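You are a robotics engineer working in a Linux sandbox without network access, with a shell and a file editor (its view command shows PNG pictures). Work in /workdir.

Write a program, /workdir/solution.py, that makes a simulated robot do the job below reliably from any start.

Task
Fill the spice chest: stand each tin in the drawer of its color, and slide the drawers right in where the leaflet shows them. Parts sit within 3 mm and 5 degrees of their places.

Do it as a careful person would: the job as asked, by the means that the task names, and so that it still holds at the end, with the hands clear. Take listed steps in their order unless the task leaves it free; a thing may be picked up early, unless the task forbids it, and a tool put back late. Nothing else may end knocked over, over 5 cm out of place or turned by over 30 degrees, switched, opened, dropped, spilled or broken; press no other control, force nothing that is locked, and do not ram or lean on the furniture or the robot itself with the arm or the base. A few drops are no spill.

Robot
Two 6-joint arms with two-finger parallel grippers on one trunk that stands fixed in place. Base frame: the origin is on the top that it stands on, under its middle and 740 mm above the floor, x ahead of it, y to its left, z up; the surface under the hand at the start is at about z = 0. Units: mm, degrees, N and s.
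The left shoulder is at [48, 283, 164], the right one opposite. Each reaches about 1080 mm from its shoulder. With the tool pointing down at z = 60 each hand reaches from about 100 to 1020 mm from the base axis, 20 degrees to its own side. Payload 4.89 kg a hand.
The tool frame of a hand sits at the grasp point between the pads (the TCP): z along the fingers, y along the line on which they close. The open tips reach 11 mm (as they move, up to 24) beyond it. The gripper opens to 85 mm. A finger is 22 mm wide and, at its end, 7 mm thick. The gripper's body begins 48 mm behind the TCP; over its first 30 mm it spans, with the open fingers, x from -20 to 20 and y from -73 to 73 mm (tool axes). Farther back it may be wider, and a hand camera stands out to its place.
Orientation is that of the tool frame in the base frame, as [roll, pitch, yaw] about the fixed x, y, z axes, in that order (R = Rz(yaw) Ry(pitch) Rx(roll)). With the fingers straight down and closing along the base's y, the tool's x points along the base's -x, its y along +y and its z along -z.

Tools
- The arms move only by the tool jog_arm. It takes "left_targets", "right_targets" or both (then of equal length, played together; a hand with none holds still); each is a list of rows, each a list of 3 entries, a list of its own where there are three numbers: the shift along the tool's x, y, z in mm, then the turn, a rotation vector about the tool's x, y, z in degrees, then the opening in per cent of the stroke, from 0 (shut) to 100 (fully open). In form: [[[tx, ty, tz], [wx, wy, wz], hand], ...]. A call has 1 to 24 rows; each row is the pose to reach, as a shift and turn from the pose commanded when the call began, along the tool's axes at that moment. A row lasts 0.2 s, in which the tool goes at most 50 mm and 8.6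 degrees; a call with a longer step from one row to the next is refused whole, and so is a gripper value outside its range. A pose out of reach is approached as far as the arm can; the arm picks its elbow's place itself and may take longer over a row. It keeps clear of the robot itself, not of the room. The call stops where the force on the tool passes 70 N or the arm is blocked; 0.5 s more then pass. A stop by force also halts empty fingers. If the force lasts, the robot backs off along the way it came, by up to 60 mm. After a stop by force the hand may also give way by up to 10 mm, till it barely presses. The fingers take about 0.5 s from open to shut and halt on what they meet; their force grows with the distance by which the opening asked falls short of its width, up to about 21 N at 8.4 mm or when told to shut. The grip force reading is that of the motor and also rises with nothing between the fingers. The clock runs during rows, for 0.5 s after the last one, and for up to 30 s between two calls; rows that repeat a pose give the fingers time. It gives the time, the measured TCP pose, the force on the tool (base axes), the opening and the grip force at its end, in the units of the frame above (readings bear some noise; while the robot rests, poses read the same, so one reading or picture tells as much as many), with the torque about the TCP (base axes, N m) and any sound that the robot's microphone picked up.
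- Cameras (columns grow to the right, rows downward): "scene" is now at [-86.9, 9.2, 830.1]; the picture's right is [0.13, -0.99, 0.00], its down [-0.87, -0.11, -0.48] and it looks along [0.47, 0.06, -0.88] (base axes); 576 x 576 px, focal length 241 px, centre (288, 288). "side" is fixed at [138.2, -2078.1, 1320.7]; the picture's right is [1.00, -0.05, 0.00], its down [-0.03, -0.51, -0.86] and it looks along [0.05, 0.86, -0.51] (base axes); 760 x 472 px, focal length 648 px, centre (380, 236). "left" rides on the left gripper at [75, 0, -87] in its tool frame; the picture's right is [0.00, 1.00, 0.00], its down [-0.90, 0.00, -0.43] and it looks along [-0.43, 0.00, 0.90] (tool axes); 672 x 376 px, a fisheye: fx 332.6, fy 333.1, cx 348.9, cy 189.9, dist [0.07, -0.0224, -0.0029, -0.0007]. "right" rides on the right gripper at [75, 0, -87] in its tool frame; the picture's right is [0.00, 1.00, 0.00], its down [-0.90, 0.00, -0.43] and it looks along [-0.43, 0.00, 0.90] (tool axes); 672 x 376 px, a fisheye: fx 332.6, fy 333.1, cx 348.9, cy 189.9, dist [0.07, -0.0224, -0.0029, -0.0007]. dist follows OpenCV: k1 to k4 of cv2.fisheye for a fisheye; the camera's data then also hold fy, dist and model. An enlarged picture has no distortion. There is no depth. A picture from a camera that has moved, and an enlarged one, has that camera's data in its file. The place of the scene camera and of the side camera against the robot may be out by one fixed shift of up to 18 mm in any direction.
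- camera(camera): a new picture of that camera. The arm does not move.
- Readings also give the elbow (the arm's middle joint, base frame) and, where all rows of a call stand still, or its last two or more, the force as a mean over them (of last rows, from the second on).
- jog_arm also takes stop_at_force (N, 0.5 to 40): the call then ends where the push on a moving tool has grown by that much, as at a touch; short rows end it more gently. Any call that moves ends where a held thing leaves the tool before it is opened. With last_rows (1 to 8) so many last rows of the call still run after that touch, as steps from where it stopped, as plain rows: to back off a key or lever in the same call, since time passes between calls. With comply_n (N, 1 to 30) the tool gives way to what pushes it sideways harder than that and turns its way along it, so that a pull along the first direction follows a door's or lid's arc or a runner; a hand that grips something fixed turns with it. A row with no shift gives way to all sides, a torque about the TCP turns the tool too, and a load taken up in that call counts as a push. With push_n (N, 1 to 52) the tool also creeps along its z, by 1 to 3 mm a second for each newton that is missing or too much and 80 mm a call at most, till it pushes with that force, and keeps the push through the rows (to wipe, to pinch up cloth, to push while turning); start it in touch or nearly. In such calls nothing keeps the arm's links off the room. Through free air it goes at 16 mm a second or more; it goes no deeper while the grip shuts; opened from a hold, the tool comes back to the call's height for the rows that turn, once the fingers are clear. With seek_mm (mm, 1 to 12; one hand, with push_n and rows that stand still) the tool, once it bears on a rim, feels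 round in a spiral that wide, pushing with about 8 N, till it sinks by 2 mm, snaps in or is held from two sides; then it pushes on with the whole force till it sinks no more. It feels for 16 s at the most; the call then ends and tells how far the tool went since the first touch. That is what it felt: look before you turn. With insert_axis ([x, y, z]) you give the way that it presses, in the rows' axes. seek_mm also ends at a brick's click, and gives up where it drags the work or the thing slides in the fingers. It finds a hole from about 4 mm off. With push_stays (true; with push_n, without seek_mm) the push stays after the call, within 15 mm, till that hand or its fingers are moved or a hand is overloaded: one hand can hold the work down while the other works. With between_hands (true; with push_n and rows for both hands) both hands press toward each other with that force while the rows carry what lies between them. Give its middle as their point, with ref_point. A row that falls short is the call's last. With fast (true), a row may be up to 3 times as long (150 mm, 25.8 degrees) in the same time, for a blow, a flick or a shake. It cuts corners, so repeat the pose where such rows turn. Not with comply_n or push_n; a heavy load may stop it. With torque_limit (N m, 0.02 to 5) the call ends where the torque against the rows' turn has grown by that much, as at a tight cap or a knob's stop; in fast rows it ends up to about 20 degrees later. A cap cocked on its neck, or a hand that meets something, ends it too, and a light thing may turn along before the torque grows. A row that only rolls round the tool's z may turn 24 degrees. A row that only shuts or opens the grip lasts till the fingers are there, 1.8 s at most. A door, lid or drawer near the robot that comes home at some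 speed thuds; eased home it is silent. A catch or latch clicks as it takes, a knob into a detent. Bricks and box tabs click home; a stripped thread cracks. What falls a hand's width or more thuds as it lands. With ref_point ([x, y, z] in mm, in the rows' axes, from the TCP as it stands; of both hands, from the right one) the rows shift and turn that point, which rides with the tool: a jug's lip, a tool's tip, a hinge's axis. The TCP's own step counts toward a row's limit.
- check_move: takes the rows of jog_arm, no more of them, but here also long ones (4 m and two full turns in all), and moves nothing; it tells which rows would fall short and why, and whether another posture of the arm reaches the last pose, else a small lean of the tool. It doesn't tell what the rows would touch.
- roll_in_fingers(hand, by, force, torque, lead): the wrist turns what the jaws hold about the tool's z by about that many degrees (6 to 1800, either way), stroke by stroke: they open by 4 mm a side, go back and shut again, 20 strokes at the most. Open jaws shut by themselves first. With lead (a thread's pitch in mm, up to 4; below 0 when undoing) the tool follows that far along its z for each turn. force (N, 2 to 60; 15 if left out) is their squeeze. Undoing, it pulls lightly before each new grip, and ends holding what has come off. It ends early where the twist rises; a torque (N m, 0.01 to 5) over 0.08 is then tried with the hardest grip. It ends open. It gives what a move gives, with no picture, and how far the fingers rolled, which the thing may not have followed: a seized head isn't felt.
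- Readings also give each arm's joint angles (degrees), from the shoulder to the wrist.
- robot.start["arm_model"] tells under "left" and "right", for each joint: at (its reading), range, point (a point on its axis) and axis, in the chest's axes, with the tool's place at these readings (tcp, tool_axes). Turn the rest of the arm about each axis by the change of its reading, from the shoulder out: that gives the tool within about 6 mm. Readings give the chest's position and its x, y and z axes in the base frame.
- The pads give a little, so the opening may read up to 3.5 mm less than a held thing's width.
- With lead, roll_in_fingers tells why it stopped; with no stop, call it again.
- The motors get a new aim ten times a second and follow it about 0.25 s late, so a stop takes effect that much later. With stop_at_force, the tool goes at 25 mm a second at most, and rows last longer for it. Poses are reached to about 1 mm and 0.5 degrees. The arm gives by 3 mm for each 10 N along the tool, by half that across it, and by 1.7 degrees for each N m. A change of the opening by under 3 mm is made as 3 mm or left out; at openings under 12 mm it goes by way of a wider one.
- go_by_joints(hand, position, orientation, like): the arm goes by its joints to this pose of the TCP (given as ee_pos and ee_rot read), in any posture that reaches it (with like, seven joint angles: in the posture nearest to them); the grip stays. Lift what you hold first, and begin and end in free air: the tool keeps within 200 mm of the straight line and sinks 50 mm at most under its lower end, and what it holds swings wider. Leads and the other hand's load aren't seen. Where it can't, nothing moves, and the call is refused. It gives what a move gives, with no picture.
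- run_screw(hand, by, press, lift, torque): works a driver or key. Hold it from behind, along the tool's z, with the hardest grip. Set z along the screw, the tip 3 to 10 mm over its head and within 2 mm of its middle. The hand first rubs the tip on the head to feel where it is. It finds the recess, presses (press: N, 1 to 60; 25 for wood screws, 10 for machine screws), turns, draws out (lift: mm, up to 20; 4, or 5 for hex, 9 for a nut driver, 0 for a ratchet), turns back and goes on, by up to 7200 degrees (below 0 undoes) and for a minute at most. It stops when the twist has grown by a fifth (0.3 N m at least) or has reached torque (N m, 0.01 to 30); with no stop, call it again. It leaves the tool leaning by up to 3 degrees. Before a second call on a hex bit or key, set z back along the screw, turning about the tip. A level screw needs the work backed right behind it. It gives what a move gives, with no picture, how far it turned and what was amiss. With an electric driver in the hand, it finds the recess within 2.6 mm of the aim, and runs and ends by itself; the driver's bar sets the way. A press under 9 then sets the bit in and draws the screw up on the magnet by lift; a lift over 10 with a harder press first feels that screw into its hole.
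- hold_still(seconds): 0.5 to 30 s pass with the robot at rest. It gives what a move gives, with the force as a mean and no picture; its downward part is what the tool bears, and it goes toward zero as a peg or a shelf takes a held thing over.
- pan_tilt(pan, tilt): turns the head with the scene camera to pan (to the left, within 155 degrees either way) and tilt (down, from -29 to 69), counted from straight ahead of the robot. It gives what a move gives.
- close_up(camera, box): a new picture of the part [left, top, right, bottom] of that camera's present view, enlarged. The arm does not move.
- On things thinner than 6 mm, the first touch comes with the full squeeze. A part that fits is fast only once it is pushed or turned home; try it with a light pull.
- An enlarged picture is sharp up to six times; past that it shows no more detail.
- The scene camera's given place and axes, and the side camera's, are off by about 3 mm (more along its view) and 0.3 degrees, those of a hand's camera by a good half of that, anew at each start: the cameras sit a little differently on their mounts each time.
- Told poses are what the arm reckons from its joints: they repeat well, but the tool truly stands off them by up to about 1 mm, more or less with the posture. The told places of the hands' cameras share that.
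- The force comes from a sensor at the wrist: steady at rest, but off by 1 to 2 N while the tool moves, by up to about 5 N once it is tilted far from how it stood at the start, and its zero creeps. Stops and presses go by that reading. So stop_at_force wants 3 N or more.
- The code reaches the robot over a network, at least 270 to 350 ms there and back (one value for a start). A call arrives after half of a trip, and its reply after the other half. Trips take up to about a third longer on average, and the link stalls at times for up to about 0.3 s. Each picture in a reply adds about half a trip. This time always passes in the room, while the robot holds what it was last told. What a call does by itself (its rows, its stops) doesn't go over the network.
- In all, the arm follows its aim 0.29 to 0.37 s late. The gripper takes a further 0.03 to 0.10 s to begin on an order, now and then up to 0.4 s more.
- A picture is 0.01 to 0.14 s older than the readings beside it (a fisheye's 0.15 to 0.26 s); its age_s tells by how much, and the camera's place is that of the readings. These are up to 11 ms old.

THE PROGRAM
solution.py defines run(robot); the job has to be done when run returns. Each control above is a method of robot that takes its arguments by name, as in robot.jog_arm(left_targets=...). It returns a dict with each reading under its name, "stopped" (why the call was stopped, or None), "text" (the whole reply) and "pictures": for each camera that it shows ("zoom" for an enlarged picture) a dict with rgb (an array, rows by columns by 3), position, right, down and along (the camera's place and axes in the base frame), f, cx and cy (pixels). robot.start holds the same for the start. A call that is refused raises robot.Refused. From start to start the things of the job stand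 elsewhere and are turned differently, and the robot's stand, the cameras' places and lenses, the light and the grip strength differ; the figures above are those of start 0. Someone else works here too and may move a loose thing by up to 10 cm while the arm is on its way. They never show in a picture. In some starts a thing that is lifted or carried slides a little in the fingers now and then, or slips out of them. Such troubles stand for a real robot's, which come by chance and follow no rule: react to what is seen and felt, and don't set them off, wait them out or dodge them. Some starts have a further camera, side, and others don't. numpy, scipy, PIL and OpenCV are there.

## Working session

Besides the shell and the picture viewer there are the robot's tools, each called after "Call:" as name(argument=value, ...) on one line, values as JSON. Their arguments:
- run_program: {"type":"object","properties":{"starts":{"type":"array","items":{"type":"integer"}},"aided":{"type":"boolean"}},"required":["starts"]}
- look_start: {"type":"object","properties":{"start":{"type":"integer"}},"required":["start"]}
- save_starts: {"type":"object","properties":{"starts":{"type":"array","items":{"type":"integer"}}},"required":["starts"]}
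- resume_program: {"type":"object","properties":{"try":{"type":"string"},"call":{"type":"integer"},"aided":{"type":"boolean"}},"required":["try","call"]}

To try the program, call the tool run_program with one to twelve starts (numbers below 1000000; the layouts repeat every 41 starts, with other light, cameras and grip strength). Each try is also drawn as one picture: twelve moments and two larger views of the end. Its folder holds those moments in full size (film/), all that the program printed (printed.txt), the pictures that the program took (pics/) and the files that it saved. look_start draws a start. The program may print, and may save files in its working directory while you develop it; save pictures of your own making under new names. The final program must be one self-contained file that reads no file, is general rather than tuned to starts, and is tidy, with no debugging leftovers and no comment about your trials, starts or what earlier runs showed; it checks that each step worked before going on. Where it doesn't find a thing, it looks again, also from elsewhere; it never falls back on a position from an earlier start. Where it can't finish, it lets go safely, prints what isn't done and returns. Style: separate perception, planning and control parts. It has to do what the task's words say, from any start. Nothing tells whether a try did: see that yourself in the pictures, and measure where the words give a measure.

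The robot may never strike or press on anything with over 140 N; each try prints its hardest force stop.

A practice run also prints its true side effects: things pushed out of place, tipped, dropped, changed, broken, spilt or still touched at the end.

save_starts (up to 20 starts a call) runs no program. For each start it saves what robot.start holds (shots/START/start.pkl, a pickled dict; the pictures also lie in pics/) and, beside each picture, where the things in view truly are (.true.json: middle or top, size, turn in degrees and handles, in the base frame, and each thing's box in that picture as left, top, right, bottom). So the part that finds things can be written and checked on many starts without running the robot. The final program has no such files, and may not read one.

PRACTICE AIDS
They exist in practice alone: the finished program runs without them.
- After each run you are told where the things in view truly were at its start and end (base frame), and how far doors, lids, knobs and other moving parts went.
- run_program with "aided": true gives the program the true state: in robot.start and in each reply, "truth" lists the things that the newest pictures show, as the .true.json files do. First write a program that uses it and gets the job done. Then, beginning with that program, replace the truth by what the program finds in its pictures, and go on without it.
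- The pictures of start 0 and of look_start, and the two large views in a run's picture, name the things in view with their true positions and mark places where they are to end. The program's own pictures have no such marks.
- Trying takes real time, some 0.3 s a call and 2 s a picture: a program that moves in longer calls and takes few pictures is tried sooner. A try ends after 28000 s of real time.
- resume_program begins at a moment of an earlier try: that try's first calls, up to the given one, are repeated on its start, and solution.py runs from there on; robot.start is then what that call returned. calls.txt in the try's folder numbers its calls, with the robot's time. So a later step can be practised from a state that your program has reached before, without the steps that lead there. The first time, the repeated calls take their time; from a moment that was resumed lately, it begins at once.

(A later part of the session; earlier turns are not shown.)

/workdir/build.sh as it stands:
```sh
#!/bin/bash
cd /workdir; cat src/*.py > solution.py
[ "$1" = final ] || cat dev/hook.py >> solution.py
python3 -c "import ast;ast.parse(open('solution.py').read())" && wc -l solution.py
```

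```bash
cd /workdir && cat src/70_job.py
```

```text
# ======================================================================================
# The job
# ======================================================================================

WIDE_BOX, NEAR_BOX = (124, 0, 574, 250), (149, 20, 549, 376)
HOME_WITHIN = 1.8
# How far a tin may stand off the middle of its tray; each new attempt is judged a little more mildly.
FIRST_PLAY, MORE_PLAY = 1.4, 0.4
MOVES_PER_COLOUR, ROUNDS = 16, 2


@contextlib.contextmanager
def reporting(subject):
    """Tells of a trouble and lets the job go on."""
    try:
        yield
    except Trouble as trouble:
        print(f"{subject}: {trouble}.")


class Job:
    """Looks, plans one move, makes it, checks it, and so on until the chest is full."""

    def __init__(self, robot):
        self.driver, self.scene = Driver(robot), Scene()
        self.cameras = {hand: Camera(inverse(self.driver.pose(hand)) @ told_pose(robot.start["pictures"][hand]))
                        for hand in ARMS}
        self.hand, self.grip = "right", None
        self.mishaps, self.play = [], FIRST_PLAY

    @property
    def tool(self):
        return self.driver.pose(self.hand)

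    def planner(self, under_way=True):
        if self.scene.held:
            self.scene.put(self.scene.held, self.tool @ inverse(self.grip.tool))
        return Planner(self.scene, self.hand, self.grip, 0.0 if under_way else 2.0, self.mishaps)

    def next_move(self, colour):
        return (self.planner(under_way=False).next_move(colour, self.play)
                or self.planner().next_move(colour, self.play))

    # ----- going about

    def room(self, hand):
        scene, other_arm = self.scene, self.driver.balls(OTHER[hand])
        if scene.room_origin is None:
            return FreeRoom(ARMS[hand], UNSEEN_WORK, unseen_surroundings(self.driver.balls("left")), other_arm)
        things = scene.hulls(scene.moving(scene.held, None) if scene.held else {})
        return FreeRoom(ARMS[hand], things, surroundings(scene.room_origin), other_arm)

    def path_to(self, goal, hand=None):
        hand, plan = hand or self.hand, self.planner()
        load = plan.load(plan.group(self.scene.held), self.tool) if self.scene.held else None
        return self.room(hand).route(self.driver.pose(hand), goal, self.driver.opening(hand), load)

    def travel(self, goal, hand=None):
        path = self.path_to(goal, hand)
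        if path is None:
            raise Trouble("there is no free way for the arm")
        self.follow(path, hand, step=30 if self.scene.held else 44)

    def follow(self, path, hand=None, **how):
        stopped = self.driver.follow(hand or self.hand, path, **how)
        self.check_grip()
        if stopped:
            raise Trouble(f"the arm was stopped on its way: {stopped}")

    def go(self, *poses, step=25, **guards):
        self.follow(Leg.chain(self.tool, *poses), step=step, **guards)

    def feel_to(self, pose, step, force):
        """Goes gently toward a pose until something is touched; tells how much of the way is left."""
        way = unit((pose - self.tool)[:3, 3])
        self.driver.move(self.hand, pose, step, stop_at_force=force)
        self.check_grip()
        return (pose - self.tool)[:3, 3] @ way

    def check_grip(self):
        held = self.scene.held
        if held and self.driver.opening(self.hand) < max(self.grip.width - 8, 2):
            self.let_go(self.grip.width + 18)
            self.lose(held)
            raise Trouble(f"the {held.name} slipped out of the fingers")

    def let_go(self, opening):
        self.planner()
        self.scene.held = self.grip = None
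        self.driver.set_opening(self.hand, opening)

    def lose(self, thing):
        """Notes that a thing lies somewhere below where it was."""
        self.scene.put(thing, shifted(thing.pose, min(0, 45 - thing.middle[2]) * Z))
        for each in self.scene.moving(thing, None):
            each.lost = True

    def use(self, hand):
        """Parks the arm that is out if the other one is wanted."""
        if hand != self.hand:
            self.travel(PARKED[self.hand])
            self.hand = hand
        if self.cameras[hand].board_tone is None:
            self.survey([self.scene.chest.pose[1, 3]])

    def leave_the_start(self):
        """Draws both hands straight back from under the shelf, and parks the left arm."""
        for hand in ARMS:
            self.driver.set_opening(hand, FULL_OPENING)
        for hand in sorted(ARMS, key=lambda hand: self.driver.pose(hand)[0, 3]):
            pose = self.driver.pose(hand)
            alone = FreeRoom(ARMS[hand], NOTHING, NOTHING, self.driver.balls(OTHER[hand]))
            for x in range(230, int(pose[0, 3]), 20):
                path = Leg.chain(pose, shifted(pose, (x - pose[0, 3]) * X))
                if alone.clearance(path[0].end, FULL_OPENING) > -10 and alone.allows(path, FULL_OPENING):
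                    self.follow(path, hand)
                    break
        if self.path_to(PARKED["left"], "left") is None:
            self.travel(PARKED["right"], "right")
        self.travel(PARKED["left"], "left")

    # ----- looking

    def view(self, box, masked=None):
        """A picture from where the hand is, with the robot and the `masked` thing left out."""
        balls = [MAST] + [self.driver.balls(hand) for hand in ARMS]
        if masked:
            balls.append([(*apply(self.tool @ inverse(self.grip.tool), masked.shape.middle), masked.shape.size)])
        return View(self.driver.close_up(self.hand, box), self.cameras[self.hand], np.concatenate(balls))

    def look(self, *focus):
        """Measures these things, and what the hand holds, from where the hand is."""
        view, held = self.view(NEAR_BOX), self.scene.held
        if held:
            self.scene.put(held, view.tool @ inverse(self.grip.tool))
        self.scene.update([view], (*focus, held))
        if held:
            self.grip = Grasp(inverse(held.pose) @ view.tool, self.grip.width)

    def survey(self, ys, x=215, z=352):
        """Looks down on the top from a row of places; a hand's first pictures also set up its camera."""
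        camera, views = self.cameras[self.hand], []
        if not self.scene.held:
            self.driver.set_opening(self.hand, FULL_OPENING)
        for y in ys:
            path = next(filter(None, (self.path_to(pointing_down(x + ahead, y, z - ahead / 2))
                                      for ahead in (0, 40, -40, 80))), None)
            if path:
                self.follow(path)
                views.append(self.view(WIDE_BOX, masked=self.scene.held))
        if views and camera.board_tone is None:
            camera.offset, camera.board_tone = find_eye_offset(views), find_board_tone(views)
        if views:
            self.planner()
            self.scene.update(views)

    def find(self, things):
        """Looks for lost things near where they were, then all over; tells whether all are found."""
        def lost():
            return [thing for thing in (self.scene.board, self.scene.chest, *things) if thing.lost]

        for thing in lost():
            if thing.lost and thing.pose is not None:
                x, y, _ = thing.middle
                with reporting("Looking"):
                    self.survey([y - 45, y + 45], x=np.clip(x + 20, 190, 330), z=260)
        for turn_number, (x, z) in enumerate(((215, 352), (215, 352), (300, 270), (170, 280))):
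            if not lost():
                break
            with reporting("Looking"):
                if turn_number and not self.scene.held:
                    self.travel(PARKED[self.hand])
                    self.hand = OTHER[self.hand]
                self.survey(60 + ARMS[self.hand].side * np.array([240, 80, -80, -270]), x, z)
        for thing in lost():
            print(f"The {thing.name} was not found.")
        return not lost()

    def inspect_bay(self, colour):
        """Measures the chest, and the drawer if it is there, from close before the bay."""
        self.driver.set_opening(self.hand, FULL_OPENING)
        self.travel(self.scene.bay(colour) @ pointing_down(-25, 0, 115))
        self.look(self.scene.chest, *[self.scene.drawers[colour]] * (self.scene.way_left(colour) is not None))

    # ----- the moves

    def fetch(self, move):
        """Picks the thing up, unless it turns out to lie otherwise than the move was planned for."""
        thing, grasp, planned = move.thing, move.grasp, move.thing.pose
        way = self.planner().way_to_take(thing, self.hand, grasp)
        if way is None:
            return
        self.driver.set_opening(self.hand, way.opening)
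        self.travel(slid(way.poses[-1], -HOVER * Z))
        group, load = self.planner().group(thing), self.load_of(thing)
        self.look(*group)
        plan = self.planner()
        if thing.lost or not close(planned, thing.pose, 9, 7) or self.load_of(thing) not in (load, "centred"):
            return
        way = plan.way_to_take(thing, self.hand, grasp)
        if way is None or not plan.way_to_deliver(move):
            return
        tool = way.poses[-1]
        self.driver.set_opening(self.hand, way.opening)
        self.go(slid(tool, -(HOVER - 10) * Z))
        if self.feel_to(tool, step=4, force=6) > 2.5:
            self.back_off()
            raise Trouble(f"the fingers met something on their way down to the {thing.name}")
        self.driver.set_opening(self.hand, 0)
        if not -5 < self.driver.opening(self.hand) - grasp.width < 3:
            self.driver.set_opening(self.hand, way.opening)
            self.back_off()
            raise Trouble(f"the fingers did not close on the {thing.name} as they should")
        self.scene.held, self.grip = thing, grasp.as_taken(inverse(thing.pose) @ self.tool)
        self.go(*way.poses[1::-1])

    def load_of(self, thing):
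        """Whether a thing is empty, or has a tin in it that is centred or off centre."""
        if not self.scene.riders(thing):
            return "empty"
        return "off centre" if self.scene.off_centre(thing.colour) > self.play else "centred"

    def back_off(self):
        self.go(slid(self.tool, -HOVER * Z))

    def deliver(self, move):
        """Brings the held thing to its goal, measuring both at two stops on the way in."""
        self.travel(self.fresh_way(move).poses[0])
        planned, anchors = move.target, [move.anchor] if move.anchor else []
        self.look(*anchors)
        way = self.fresh_way(move)
        if not close(planned, move.target, 9, 7):
            return
        above = shifted(way.poses[1], 45 * Z)
        self.go(above)
        try:
            if self.feel_to(way.poses[1], step=5, force=6) > 2.5:
                raise Trouble(f"the {move.thing.name} met something on its way down")
            self.look()
            way = self.fresh_way(move)
            self.go(way.poses[1])
            height = self.touch_down(way.poses[2])
            if move.anchor is self.scene.chest:
                self.slide_in(*(shifted(pose, (height + 1.4) * Z) for pose in way.poses[2:]))
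        except Trouble:
            self.go(way.poses[1], above, step=10)
            raise
        self.let_go(way.opening)
        self.play += MORE_PLAY * (move.anchor in self.scene.parts)
        self.back_off()
        self.look(*self.planner().group(move.thing), *anchors)

    def touch_down(self, pose):
        """Lowers the held thing until it bears on something; tells how far above the pose that is."""
        height = self.feel_to(shifted(pose, -OVERSHOOT * Z), step=2.5, force=4) - OVERSHOOT
        if height > 3:
            raise Trouble(f"the {self.scene.held.name} did not come down as far as it should")
        return height

    def slide_in(self, mouth, inside):
        """Lifts the held drawer just off the ledge and takes it into its bay as far as the fingers go."""
        self.go(mouth)
        if self.feel_to(inside, step=2.5, force=6) > 5:
            self.go(mouth, step=10)
            raise Trouble(f"the {self.scene.held.name} did not go in")
        self.feel_to(shifted(self.tool, -2 * Z), step=2.5, force=4)

    def fresh_way(self, move):
        move.grasp = self.grip
        way = None if move.anchor and move.anchor.lost else self.planner().way_to_deliver(move)
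        if way is None:
            raise Trouble(f"the {move.thing.name} cannot go where it was meant to")
        return way

    def push_home(self, push):
        way = self.planner().way_to_push(push)
        self.driver.set_opening(self.hand, 0)
        self.travel(way.poses[0])
        if self.feel_to(way.poses[1], step=5, force=6) > 2.5:
            self.back_off()
            raise Trouble(f"the fingers met something before the {push.thing.name}")
        short = self.feel_to(way.poses[2], step=2.5, force=5)
        bay = self.scene.bay(push.thing.colour)
        self.scene.put(push.thing, slid(bay, -max(short - OVERSHOOT, 0) * X))
        self.go(shifted(self.tool, -10 * bay[:3, 0]), shifted(self.tool, -10 * bay[:3, 0] + HOVER * Z))
        self.inspect_bay(push.thing.colour)

    def make(self, move):
        """Makes a move, and keeps in mind where the hand was to go if that goes wrong."""
        with reporting(move.thing.name.capitalize()):
            self.use(move.hand)
            if isinstance(move, Push):
                with self.aiming_at(self.planner().way_to_push(move).poses[-1]):
                    self.push_home(move)
                return
            if not self.scene.held:
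                with self.aiming_at(move.thing.pose @ move.grasp.tool):
                    if move.anchor is self.scene.chest:
                        self.inspect_bay(move.thing.colour)
                    self.fetch(move)
            if self.scene.held:
                with self.aiming_at(move.target @ self.grip.tool):
                    self.deliver(move)

    @contextlib.contextmanager
    def aiming_at(self, tool):
        try:
            yield
        except Trouble:
            self.mishaps.append((self.hand, tool))
            raise

    # ----- the whole

    def done(self, colour):
        left = self.scene.way_left(colour)
        return (self.scene.loaded(colour) and not self.scene.drawers[colour].lost
                and left is not None and left < HOME_WITHIN)

    def fill(self, colour):
        """Makes moves until the drawer of this colour is filled and in, or none is left to try."""
        self.mishaps, self.play = [], FIRST_PLAY
        for _ in range(MOVES_PER_COLOUR):
            if self.done(colour):
                return
            move = self.find([self.scene.drawers[colour], self.scene.tins[colour]]) and self.next_move(colour)
            if not move:
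                print(f"No way was found to go on with the {colour} drawer.")
                return
            self.make(move)

    def set_down(self):
        """Puts down what the hand holds: in a free place or, failing that, right where it is."""
        for _ in range(5):
            move = self.scene.held and self.planner().put_aside(self.scene.held)
            if move:
                self.make(move)
        if self.scene.held:
            self.feel_to(shifted(self.tool, -self.tool[2, 3] * Z), step=5, force=5)
            self.let_go(self.grip.width + 10)
            self.back_off()

    def check_chest(self):
        """Takes the hand clear of the chest and looks over all drawers that are in."""
        self.driver.set_opening(self.hand, FULL_OPENING)
        self.travel(self.scene.chest.pose @ pointing_down(-20, 0, 190))
        self.look(*self.scene.riders(self.scene.chest))

    def run(self):
        self.leave_the_start()
        self.find(self.scene.parts)
        if self.scene.chest.lost:
            raise Trouble("the chest was not found")
        for _ in range(ROUNDS):
            for colour in LEAFLET:
                self.fill(colour)
                self.set_down()
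            self.check_chest()
            if all(map(self.done, LEAFLET)):
                break
        self.travel(self.scene.chest.pose @ pointing_down(-80, 0, 330))


def run(robot):
    job = Job(robot)
    with reporting("Gave up"):
        job.run()
    open_steps = [colour for colour in LEAFLET if not job.done(colour)]
    print(f"Not done: {', '.join(open_steps)}." if open_steps else "All five drawers are filled and in.")
```

```bash
cd /workdir && ./build.sh && sleep 240; cat /tmp/simA.txt /tmp/simB.txt | cut -c1-200
```

```text
2225 solution.py
0 OK 7 s calls 250 pics 68 stage:bdL stage:gdL seat:gtL(w38,c1,l30) stage:cdL
1 OK 7 s calls 272 pics 76 stage:cdR stage:rdR stage:ydR(w57,c14,l15) stage:bdL stage:gdL(w50,c5,l15) seat:gtL(w38,c9,l0)
2 OK 8 s calls 245 pics 67 stage:rdR seat:rtR(w38,c9,l0) ins:ydR(w57,c14,l0) stage:bdR(w50,c12,l15) stage:gdR seat:gtR(w38,c9,l0)
3 OK 10 s calls 263 pics 72 stage:rdL stage:bdL(w50,c5,l30) stage:gdL(w50,c5,l0) seat:gtL(w38,c1,l15) stage:cdL
4 OK 7 s calls 258 pics 71 stage:rdR stage:gdR(w50,c5,l15) stage:gtR(w54,c14,l15) stage:cdR
5 OK 7 s calls 256 pics 71 stage:cdR stage:gdR stage:ydR stage:bdR
6 OK 7 s calls 245 pics 67 stage:cdR stage:ydR stage:bdR(w7,c12,l0) seat:gtR(w38,c9,l0)
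7 OK 5 s calls 235 pics 64 stage:rdR stage:ydR(w7,c12,l15) seat:gtL(w38,c1,l15)
8 OK 5 s calls 243 pics 67 stage:cdR stage:rdR stage:gdR(w7,c12,l0)
9 OK 10 s calls 264 pics 72 stage:rdL stage:ydR stage:gdL(w7,c12,l0) stage:cdR seat:ctR(w38,c9,l0)
10 OK 5 s calls 232 pics 63 stage:cdR stage:rdR(w50,c5,l15)
11 OK 6 s calls 244 pics 67 stage:cdR seat:rtR(w38,c1,l15) ins:bdR(w57,c14,l0) stage:gdR stage:ctR(w54,c5,l0)
12 OK 6 s calls 249 pics 68 stage:bdL stage:gdL(w7,c12,l0) seat:gtL(w38,c1,l30) stage:cdL(w50,c5,l15)
13 OK 6 s calls 244 pics 67 stage:ydR stage:bdR(w7,c12,l0) seat:btR(w38,c9,l30) stage:cdR
14 OK 7 s calls 235 pics 64 stage:gdL(w50,c5,l15) stage:cdR(w50,c5,l0)
15 OK 7 s calls 260 pics 71 stage:cdR stage:rdR seat:rtR(w38,c1,l15) stage:bdR(w50,c5,l15) stage:gdR(w7,c12,l0)
16 OK 6 s calls 240 pics 67 stage:ydR ins:bdR(w57,c14,l0) stage:gdR stage:cdR(w50,c5,l15)
17 OK 8 s calls 278 pics 76 stage:rdR stage:ydR stage:bdL(w7,c12,l0) stage:gdL(w7,c12,l0) stage:cdR
18 OK 10 s calls 270 pics 76 stage:rdR(w50,c5,l15) stage:ydL(w50,c5,l0) stage:bdL(w7,c16,l45) stage:gdL stage:cdL
19 OK 5 s calls 229 pics 63 stage:gdR stage:cdR
20 OK 8 s calls 255 pics 71 stage:rdR(w50,c5,l15) seat:rtR(w38,c9,l0) stage:gdR stage:bdR stage:cdR(w7,c12,l0)
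21 OK 10 s calls 259 pics 71 stage:cdR stage:ydR(w7,c12,l15) stage:bdR(w50,c5,l15) stage:gdR seat:gtR(w38,c1,l15)
22 OK 7 s calls 275 pics 75 stage:rdR stage:gdR stage:ydR stage:bdR stage:cdR
23 OK 7 s calls 279 pics 75 stage:cdR stage:rdR(w50,c8,l0) seat:rtR(w38,c1,l15) stage:ydR stage:bdR stage:gdR seat:gtR(w38,c1,l15)
24 OK 6 s calls 232 pics 63 stage:cdR stage:bdR(w50,c5,l30) seat:btR(w38,c1,l15)
25 OK 7 s calls 268 pics 76 stage:cdR stage:rdR stage:gdR stage:bdR(w50,c5,l30) stage:gtL(w38,c9,l45)
26 OK 5 s calls 247 pics 67 stage:bdR(w7,c12,l0) stage:gdR(w7,c12,l0) stage:cdR
27 OK 10 s calls 277 pics 76 stage:cdL stage:rdL(w50,c5,l0) stage:ydL stage:bdL(w50,c5,l15) stage:gdL
28 OK 7 s calls 259 pics 71 stage:cdR stage:ydR stage:bdR(w50,c8,l0) stage:gdR
29 OK 6 s calls 256 pics 71 stage:rdR stage:gdR stage:bdR(w50,c5,l15) seat:gtR(w38,c9,l0) stage:cdR
30 OK 6 s calls 250 pics 67 stage:rdR stage:bdR stage:cdR
31 OK 6 s calls 265 pics 72 stage:rdR stage:ydR seat:btR(w38,c1,l15) stage:gdL(w50,c12,l15) stage:gtR(w38,c9,l45)
32 OK 5 s calls 259 pics 71 stage:bdR stage:gdR(w7,c12,l15) stage:gtR(w54,c5,l0) stage:cdR
33 OK 7 s calls 264 pics 72 stage:ydR(w50,c8,l0) stage:gdR stage:bdL seat:btL(w38,c9,l0) stage:cdR
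34 OK 5 s calls 257 pics 71 stage:rdR stage:ydR stage:bdR seat:gtR(w38,c9,l0) stage:cdR
35 OK 6 s calls 270 pics 76 stage:ydR stage:gdR stage:bdL stage:gtR(w54,c5,l45) stage:cdR
36 OK 6 s calls 245 pics 67 stage:ydR(w50,c12,l0) stage:gdR stage:cdR(w7,c12,l0)
37 OK 6 s calls 259 pics 71 stage:cdR stage:ydR(w7,c12,l0) stage:gdR stage:bdR(w50,c5,l15)
38 OK 7 s calls 261 pics 71 stage:rdR(w7,c12,l0) seat:rtR(w38,c1,l15) stage:gdR stage:ydR stage:bdR(w7,c12,l0) seat:gtR(w38,c9,l0)
39 OK 9 s calls 271 pics 75 stage:rdR(w50,c5,l0) stage:gdR stage:ydR stage:bdR(w50,c5,l15) stage:cdR
40 OK 8 s calls 275 pics 76 stage:cdR stage:rdR stage:gdR stage:ydR(w50,c8,l0) stage:bdL seat:btL(w38,c9,l15) seat:gtR(w38,c1,l15) seat:ctR(w38,c1,l15)
```

Call:
run_program(starts=[4,18,25,35,12,31], aided=true)

```text
start 4: the program ran to its end; ended at 760 s after 356 calls; force stops 0; side effects: none; picture: runs/013_start4/film.png
truly, at the start (base frame, mm): red spice drawer middle [156.0, -82.0, 36.0], turned -124.0 degrees; cinnamon tin middle [337.0, 408.0, 36.0], turned -85.0 degrees; yellow spice drawer middle [253.0, 308.0, 43.0], turned 99.0 degrees; ginger tin middle [369.0, -160.0, 36.0], turned -90.0 degrees; blue spice drawer middle [233.0, -238.0, 43.0], turned 11.0 degrees; cloves tin middle [392.0, 319.0, 36.0], turned -131.0 degrees; green spice drawer middle [152.0, 44.0, 35.0], turned -83.0 degrees; nutmeg tin middle [161.0, 361.0, 22.0], turned -18.0 degrees; cream spice drawer middle [195.0, 180.0, 43.0], turned -36.0 degrees; allspice tin middle [370.0, -69.0, 36.0], turned 47.0 degrees; spice chest leaflet middle [641.0, -135.0, 133.0], turned -87.0 degrees; spice chest middle [409.0, 100.0, 107.0], turned -90.0 degrees; birch pastry board middle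 [349.0, 100.0, 7.0], turned -90.0 degrees
truly, at the end (base frame, mm): red spice drawer middle [391.0, 163.0, 71.0], turned -90.0 degrees; cinnamon tin middle [399.0, 162.0, 68.0], turned -90.0 degrees; yellow spice drawer middle [391.0, 99.0, 71.0], turned -90.0 degrees; ginger tin middle [400.0, 100.0, 68.0], turned 90.0 degrees; blue spice drawer middle [391.0, 36.0, 71.0], turned -90.0 degrees; cloves tin middle [399.0, 35.0, 68.0], turned 89.0 degrees; green spice drawer middle [431.0, 131.0, 134.0], turned -90.0 degrees; nutmeg tin middle [441.0, 133.0, 131.0], turned 90.0 degrees; cream spice drawer middle [431.0, 67.0, 134.0], turned -90.0 degrees; allspice tin middle [440.0, 66.0, 131.0], turned -90.0 degrees; spice chest middle [409.0, 100.0, 107.0], turned -90.0 degrees; birch pastry board middle [349.0, 100.0, 7.0], turned -90.0 degrees
truly, parts that move: red gift box left inner wall turns from 90 (shut) to 0 (open) degrees: 0 at the start, 0 to 0 on the way, 0 at the end
Red tin: the red tin slipped out of the fingers.
Yellow tin: the yellow tin slipped out of the fingers.
All five drawers are filled and in.

start 18: the program ran to its end; ended at 916 s after 445 calls; force stops 0; side effects: none; picture: runs/013_start18/film.png
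truly, at the start (base frame, mm): red spice drawer middle [148.0, -199.0, 35.0], turned 36.0 degrees; cinnamon tin middle [349.0, 260.0, 36.0], turned -90.0 degrees; yellow spice drawer middle [148.0, 181.0, 29.0], turned 2.0 degrees; ginger tin middle [351.0, -265.0, 36.0], turned -150.0 degrees; blue spice drawer middle [172.0, -368.0, 38.0], turned -179.0 degrees; cloves tin middle [344.0, 164.0, 36.0], turned 176.0 degrees; green spice drawer middle [202.0, -78.0, 43.0], turned -7.0 degrees; nutmeg tin middle [245.0, 259.0, 36.0], turned -64.0 degrees; cream spice drawer middle [166.0, 63.0, 38.0], turned -124.0 degrees; allspice tin middle [389.0, -180.0, 36.0], turned -90.0 degrees; spice chest leaflet middle [625.0, -319.0, 133.0], turned -89.0 degrees; spice chest middle [409.0, 0.0, 107.0], turned -90.0 degrees; birch pastry board middle [349.0, 0.0, 7.0], turned -90.0 degrees
truly, at the end (base frame, mm): red spice drawer middle [391.0, 62.0, 71.0], turned -90.0 degrees; cinnamon tin middle [400.0, 62.0, 68.0], turned -90.0 degrees; yellow spice drawer middle [391.0, -1.0, 71.0], turned -90.0 degrees; ginger tin middle [400.0, 0.0, 68.0], turned 90.0 degrees; blue spice drawer middle [391.0, -64.0, 71.0], turned -90.0 degrees; cloves tin middle [399.0, -64.0, 68.0], turned 90.0 degrees; green spice drawer middle [431.0, 31.0, 134.0], turned -90.0 degrees; nutmeg tin middle [439.0, 31.0, 131.0], turned -90.0 degrees; cream spice drawer middle [431.0, -33.0, 134.0], turned -90.0 degrees; allspice tin middle [440.0, -33.0, 131.0], turned -90.0 degrees; spice chest middle [409.0, 0.0, 107.0], turned -90.0 degrees; birch pastry board middle [349.0, 0.0, 7.0], turned -90.0 degrees
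truly, parts that move: red gift box left inner wall turns from 90 (shut) to 0 (open) degrees: 0 at the start, 0 to 0 on the way, 0 at the end
Yellow drawer: the yellow drawer slipped out of the fingers.
Yellow tin: the fingers did not close on the yellow tin as they should.
Yellow tin: the yellow tin slipped out of the fingers.
Yellow tin: the yellow tin slipped out of the fingers.
Yellow tin: the yellow tin slipped out of the fingers.
All five drawers are filled and in.

start 25: the program ran to its end; ended at 821 s after 380 calls; force stops 0; side effects: none; picture: runs/013_start25/film.png
truly, at the start (base frame, mm): red spice drawer middle [162.0, -127.0, 38.0], turned 110.0 degrees; cinnamon tin middle [330.0, 407.0, 36.0], turned -7.0 degrees; yellow spice drawer middle [257.0, 301.0, 43.0], turned -121.0 degrees; ginger tin middle [383.0, -143.0, 36.0], turned -69.0 degrees; blue spice drawer middle [177.0, -245.0, 40.0], turned -51.0 degrees; cloves tin middle [357.0, 287.0, 36.0], turned 108.0 degrees; green spice drawer middle [260.0, 11.0, 43.0], turned 73.0 degrees; nutmeg tin middle [161.0, 353.0, 22.0], turned 4.0 degrees; cream spice drawer middle [247.0, 179.0, 43.0], turned 15.0 degrees; allspice tin middle [389.0, -80.0, 36.0], turned -90.0 degrees; spice chest leaflet middle [637.0, -170.0, 133.0], turned -94.0 degrees; spice chest middle [409.0, 100.0, 107.0], turned -90.0 degrees; birch pastry board middle [349.0, 100.0, 7.0], turned -90.0 degrees
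truly, at the end (base frame, mm): red spice drawer middle [391.0, 163.0, 71.0], turned -90.0 degrees; cinnamon tin middle [400.0, 162.0, 68.0], turned -90.0 degrees; yellow spice drawer middle [391.0, 99.0, 71.0], turned -90.0 degrees; ginger tin middle [400.0, 99.0, 68.0], turned -90.0 degrees; blue spice drawer middle [391.0, 35.0, 71.0], turned -90.0 degrees; cloves tin middle [400.0, 35.0, 68.0], turned 90.0 degrees; green spice drawer middle [431.0, 131.0, 134.0], turned -90.0 degrees; nutmeg tin middle [439.0, 130.0, 131.0], turned -90.0 degrees; cream spice drawer middle [431.0, 67.0, 134.0], turned -90.0 degrees; allspice tin middle [441.0, 67.0, 131.0], turned -91.0 degrees; spice chest middle [409.0, 100.0, 107.0], turned -90.0 degrees; birch pastry board middle [349.0, 100.0, 7.0], turned -90.0 degrees
truly, parts that move: red gift box left inner wall turns from 90 (shut) to 0 (open) degrees: 0 at the start, 0 to 0 on the way, 0 at the end
All five drawers are filled and in.

start 35: the program ran to its end; ended at 818 s after 371 calls; force stops 0; side effects: none; picture: runs/013_start35/film.png
truly, at the start (base frame, mm): red spice drawer middle [277.0, -199.0, 43.0], turned -146.0 degrees; cinnamon tin middle [329.0, 325.0, 36.0], turned -6.0 degrees; yellow spice drawer middle [266.0, 197.0, 43.0], turned 73.0 degrees; ginger tin middle [369.0, -210.0, 36.0], turned -90.0 degrees; blue spice drawer middle [198.0, -295.0, 43.0], turned -90.0 degrees; cloves tin middle [413.0, 209.0, 36.0], turned -25.0 degrees; green spice drawer middle [255.0, -30.0, 43.0], turned 171.0 degrees; nutmeg tin middle [150.0, 324.0, 19.0], turned -18.0 degrees; cream spice drawer middle [152.0, 141.0, 34.0], turned 10.0 degrees; allspice tin middle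 [389.0, -130.0, 36.0], turned -90.0 degrees; spice chest leaflet middle [638.0, -234.0, 133.0], turned -87.0 degrees; spice chest middle [409.0, 50.0, 107.0], turned -90.0 degrees; birch pastry board middle [349.0, 50.0, 7.0], turned -90.0 degrees
truly, at the end (base frame, mm): red spice drawer middle [391.0, 113.0, 71.0], turned -90.0 degrees; cinnamon tin middle [401.0, 113.0, 68.0], turned 90.0 degrees; yellow spice drawer middle [391.0, 49.0, 71.0], turned -90.0 degrees; ginger tin middle [400.0, 48.0, 68.0], turned -91.0 degrees; blue spice drawer middle [391.0, -15.0, 71.0], turned -90.0 degrees; cloves tin middle [399.0, -15.0, 68.0], turned -89.0 degrees; green spice drawer middle [431.0, 81.0, 134.0], turned -90.0 degrees; nutmeg tin middle [438.0, 82.0, 131.0], turned -91.0 degrees; cream spice drawer middle [431.0, 18.0, 134.0], turned -90.0 degrees; allspice tin middle [439.0, 18.0, 131.0], turned 90.0 degrees; spice chest middle [409.0, 50.0, 107.0], turned -90.0 degrees; birch pastry board middle [349.0, 50.0, 7.0], turned -90.0 degrees
truly, parts that move: red gift box left inner wall turns from 90 (shut) to 0 (open) degrees: 0 at the start, 0 to 0 on the way, 0 at the end
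Green drawer: the green drawer slipped out of the fingers.
Blue drawer: the blue drawer slipped out of the fingers.
Green tin: the green tin slipped out of the fingers.
All five drawers are filled and in.

start 12: the program ran to its end; ended at 805 s after 366 calls; force stops 0; side effects: none; picture: runs/013_start12/film.png
truly, at the start (base frame, mm): red spice drawer middle [257.0, -209.0, 43.0], turned -138.0 degrees; cinnamon tin middle [349.0, 260.0, 36.0], turned -90.0 degrees; yellow spice drawer middle [137.0, 151.0, 29.0], turned 57.0 degrees; ginger tin middle [407.0, -249.0, 36.0], turned 60.0 degrees; blue spice drawer middle [217.0, -323.0, 43.0], turned -123.0 degrees; cloves tin middle [370.0, 194.0, 36.0], turned 4.0 degrees; green spice drawer middle [153.0, -104.0, 29.0], turned 175.0 degrees; nutmeg tin middle [164.0, 323.0, 30.0], turned -136.0 degrees; cream spice drawer middle [147.0, 19.0, 34.0], turned -141.0 degrees; allspice tin middle [389.0, -163.0, 36.0], turned 176.0 degrees; spice chest middle [409.0, 0.0, 107.0], turned -90.0 degrees; birch pastry board middle [349.0, 0.0, 7.0], turned -90.0 degrees; spice chest leaflet middle [648.0, -338.0, 133.0], turned -90.0 degrees
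truly, at the end (base frame, mm): red spice drawer middle [391.0, 63.0, 71.0], turned -90.0 degrees; cinnamon tin middle [400.0, 62.0, 68.0], turned -90.0 degrees; yellow spice drawer middle [391.0, -1.0, 71.0], turned -90.0 degrees; ginger tin middle [401.0, 0.0, 68.0], turned -91.0 degrees; blue spice drawer middle [391.0, -65.0, 71.0], turned -90.0 degrees; cloves tin middle [400.0, -65.0, 68.0], turned 90.0 degrees; green spice drawer middle [431.0, 31.0, 134.0], turned -90.0 degrees; nutmeg tin middle [441.0, 31.0, 131.0], turned -91.0 degrees; cream spice drawer middle [431.0, -33.0, 134.0], turned -90.0 degrees; allspice tin middle [441.0, -33.0, 131.0], turned -90.0 degrees; spice chest middle [409.0, 0.0, 107.0], turned -90.0 degrees; birch pastry board middle [349.0, 0.0, 7.0], turned -90.0 degrees
truly, parts that move: red gift box left inner wall turns from 90 (shut) to 0 (open) degrees: 0 at the start, 0 to 0 on the way, 0 at the end
Green drawer: the fingers met something on their way down to the green drawer.
Green drawer: the fingers met something on their way down to the green drawer.
Green drawer: the fingers met something on their way down to the green drawer.
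Green drawer: the fingers met something on their way down to the green drawer.
Green drawer: the fingers met something on their way down to the green drawer.
Green drawer: the fingers met something on their way down to the green drawer.
All five drawers are filled and in.

start 31: the program ran to its end; ended at 773 s after 358 calls; force stops 0; side effects: none; picture: runs/013_start31/film.png
truly, at the start (base frame, mm): red spice drawer middle [125.0, -159.0, 40.0], turned 142.0 degrees; cinnamon tin middle [280.0, 305.0, 36.0], turned -148.0 degrees; yellow spice drawer middle [122.0, 182.0, 38.0], turned -105.0 degrees; ginger tin middle [343.0, -275.0, 36.0], turned 60.0 degrees; blue spice drawer middle [202.0, -321.0, 43.0], turned 135.0 degrees; cloves tin middle [336.0, 221.0, 36.0], turned 66.0 degrees; green spice drawer middle [123.0, -44.0, 39.0], turned 80.0 degrees; nutmeg tin middle [124.0, 299.0, 32.0], turned 95.0 degrees; cream spice drawer middle [195.0, 90.0, 43.0], turned -90.0 degrees; allspice tin middle [339.0, -180.0, 36.0], turned -90.0 degrees; spice chest leaflet middle [580.0, -364.0, 133.0], turned -90.0 degrees; spice chest middle [359.0, 0.0, 107.0], turned -90.0 degrees; birch pastry board middle [299.0, 0.0, 7.0], turned -90.0 degrees
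truly, at the end (base frame, mm): red spice drawer middle [341.0, 63.0, 71.0], turned -90.0 degrees; cinnamon tin middle [349.0, 63.0, 68.0], turned -91.0 degrees; yellow spice drawer middle [341.0, 0.0, 71.0], turned -90.0 degrees; ginger tin middle [349.0, 0.0, 68.0], turned 91.0 degrees; blue spice drawer middle [341.0, -65.0, 71.0], turned -90.0 degrees; cloves tin middle [350.0, -66.0, 68.0], turned -90.0 degrees; green spice drawer middle [381.0, 31.0, 134.0], turned -90.0 degrees; nutmeg tin middle [391.0, 32.0, 131.0], turned 90.0 degrees; cream spice drawer middle [381.0, -32.0, 134.0], turned -90.0 degrees; allspice tin middle [390.0, -32.0, 131.0], turned -90.0 degrees; spice chest middle [359.0, 0.0, 107.0], turned -90.0 degrees; birch pastry board middle [299.0, 0.0, 7.0], turned -90.0 degrees
All five drawers are filled and in.
```

```bash
cd /workdir && cat lg.sh; grep -n "PRINT\|SOUND\|MOVE" runs/013_start12/log.txt | cut -c1-170; echo; grep -n "PRINT\|SOUND\|MOVE" runs/013_start18/log.txt | cut -c1-170
```

```text
#!/bin/bash
# lg.sh run from to  (call numbers)
f=$(ls -d /workdir/runs/$1* | head -1)/log.txt
awk -F'[][|]' -v a=$2 -v b=$3 '$2>=a && $2<=b' $f | sed "s/{'stop_at_force': \([0-9.]*\)}/f\1/; s/STOP stopped in row \([0-9]*\).*/STOP\1/; s/  */ /g; s/, /,/g" | cut -c1-150
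20:[11|19] MOVE red tin right -> red drawer w38.0 c1 lean 0
45:[29|67] MOVE red drawer right -> chest w49.8 c0 lean 0
78:[52|111] MOVE push red drawer right
89:[60|131] MOVE yellow tin right -> yellow drawer w38.0 c1 lean 0
114:[78|172] MOVE yellow drawer right -> chest w49.8 c0 lean 0
147:[101|223] MOVE push yellow drawer right
159:[110|245] MOVE blue drawer left -> [233.0, -201.0, 14.0] w49.8 c0 lean 0
184:[130|287] MOVE blue tin left -> blue drawer w38.0 c1 lean 0
209:[148|332] MOVE blue drawer left -> chest w49.8 c0 lean 0
245:[172|379] MOVE push blue drawer left
257:[181|401] MOVE green drawer left -> [232.0, -79.0, 14.0] w49.8 c12 lean 0
266:[188|418] PRINT Green drawer: the fingers met something on their way down to the green drawer.
267:[188|418] MOVE green drawer left -> [232.0, -79.0, 14.0] w49.8 c5 lean 0
274:[193|429] PRINT Green drawer: the fingers met something on their way down to the green drawer.
275:[193|429] MOVE green drawer left -> [232.0, -79.0, 14.0] w49.8 c5 lean 0
282:[198|439] PRINT Green drawer: the fingers met something on their way down to the green drawer.
283:[198|439] MOVE green drawer left -> [232.0, -79.0, 14.0] w49.8 c5 lean 0
291:[204|456] PRINT Green drawer: the fingers met something on their way down to the green drawer.
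292:[204|456] MOVE green drawer left -> [232.0, -79.0, 14.0] w49.8 c5 lean 0
299:[209|467] PRINT Green drawer: the fingers met something on their way down to the green drawer.
300:[209|467] MOVE green drawer left -> [232.0, -79.0, 14.0] w49.8 c12 lean 0
308:[215|483] PRINT Green drawer: the fingers met something on their way down to the green drawer.
309:[215|483] MOVE green drawer left -> [232.0, -79.0, 14.0] w49.8 c12 lean 0
331:[232|518] MOVE green tin left -> green drawer w38.0 c1 lean 30
355:[249|559] MOVE green tin left -> green drawer w38.0 c1 lean 0
378:[265|590] MOVE green drawer left -> chest w49.8 c0 lean 0
411:[288|636] MOVE push green drawer left
422:[296|656] MOVE cream drawer left -> [231.0, 21.0, 14.0] w49.8 c5 lean 15
444:[313|691] MOVE cream tin left -> cream drawer w38.0 c1 lean 0
469:[331|732] MOVE cream drawer left -> chest w49.8 c0 lean 0
502:[354|777] MOVE push cream drawer left
527:[366|804] PRINT All five drawers are filled and in.

20:[11|20] MOVE red drawer right -> [110.0, -198.0, 0.0] w49.8 c5 lean 30
42:[28|66] MOVE red tin right -> red drawer w38.0 c1 lean 0
66:[45|101] MOVE red drawer left -> chest w49.8 c0 lean 0
101:[70|153] MOVE push red drawer left
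112:[78|173] MOVE yellow drawer left -> [230.0, 140.0, 14.0] w49.8 c5 lean 0
123:[87|194] PRINT Yellow drawer: the yellow drawer slipped out of the fingers.
129:[92|201] MOVE yellow drawer left -> [230.0, 140.0, 14.0] w6.8 c12 lean 0
152:[109|233] MOVE yellow tin left -> yellow drawer w38.0 c1 lean 0
162:[117|250] PRINT Yellow tin: the fingers did not close on the yellow tin as they should.
163:[117|250] MOVE yellow tin left -> yellow drawer w38.0 c1 lean 0
167:[119|252] MOVE yellow tin left -> yellow drawer w38.0 c1 lean 0
176:[126|266] PRINT Yellow tin: the yellow tin slipped out of the fingers.
182:[131|273] MOVE yellow tin left -> [290.0, -169.0, 33.0] w54.0 c5 lean 0
193:[140|293] PRINT Yellow tin: the yellow tin slipped out of the fingers.
199:[145|299] MOVE yellow tin right -> [271.0, -180.0, 14.0] w54.0 c5 lean 45
210:[154|327] PRINT Yellow tin: the yellow tin slipped out of the fingers.
217:[160|338] MOVE yellow tin right -> [271.0, -180.0, 14.0] w54.0 c5 lean 45
241:[178|379] MOVE yellow tin right -> yellow drawer w38.0 c1 lean 0
265:[195|414] MOVE yellow drawer right -> chest w49.8 c0 lean 0
298:[218|455] MOVE push yellow drawer right
310:[227|475] MOVE blue drawer left -> [230.0, -219.0, 14.0] w6.8 c16 lean 45
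333:[245|515] MOVE blue tin left -> blue drawer w38.0 c1 lean 0
358:[263|554] MOVE blue drawer left -> chest w49.8 c0 lean 0
391:[286|598] MOVE push blue drawer left
403:[295|620] MOVE green drawer left -> [232.0, -102.0, 14.0] w49.8 c0 lean 0
425:[312|652] MOVE green tin left -> green drawer w38.0 c1 lean 0
449:[329|686] MOVE green drawer left -> chest w49.8 c0 lean 0
482:[352|732] MOVE push green drawer left
493:[360|751] MOVE cream drawer left -> [229.0, -0.0, 14.0] w49.8 c0 lean 0
515:[377|784] MOVE cream tin left -> cream drawer w38.0 c1 lean 0
539:[394|819] MOVE cream tin left -> cream drawer w38.0 c1 lean 0
562:[410|849] MOVE cream drawer left -> chest w49.8 c0 lean 0
595:[433|889] MOVE push cream drawer left
620:[445|915] PRINT All five drawers are filled and in.
```

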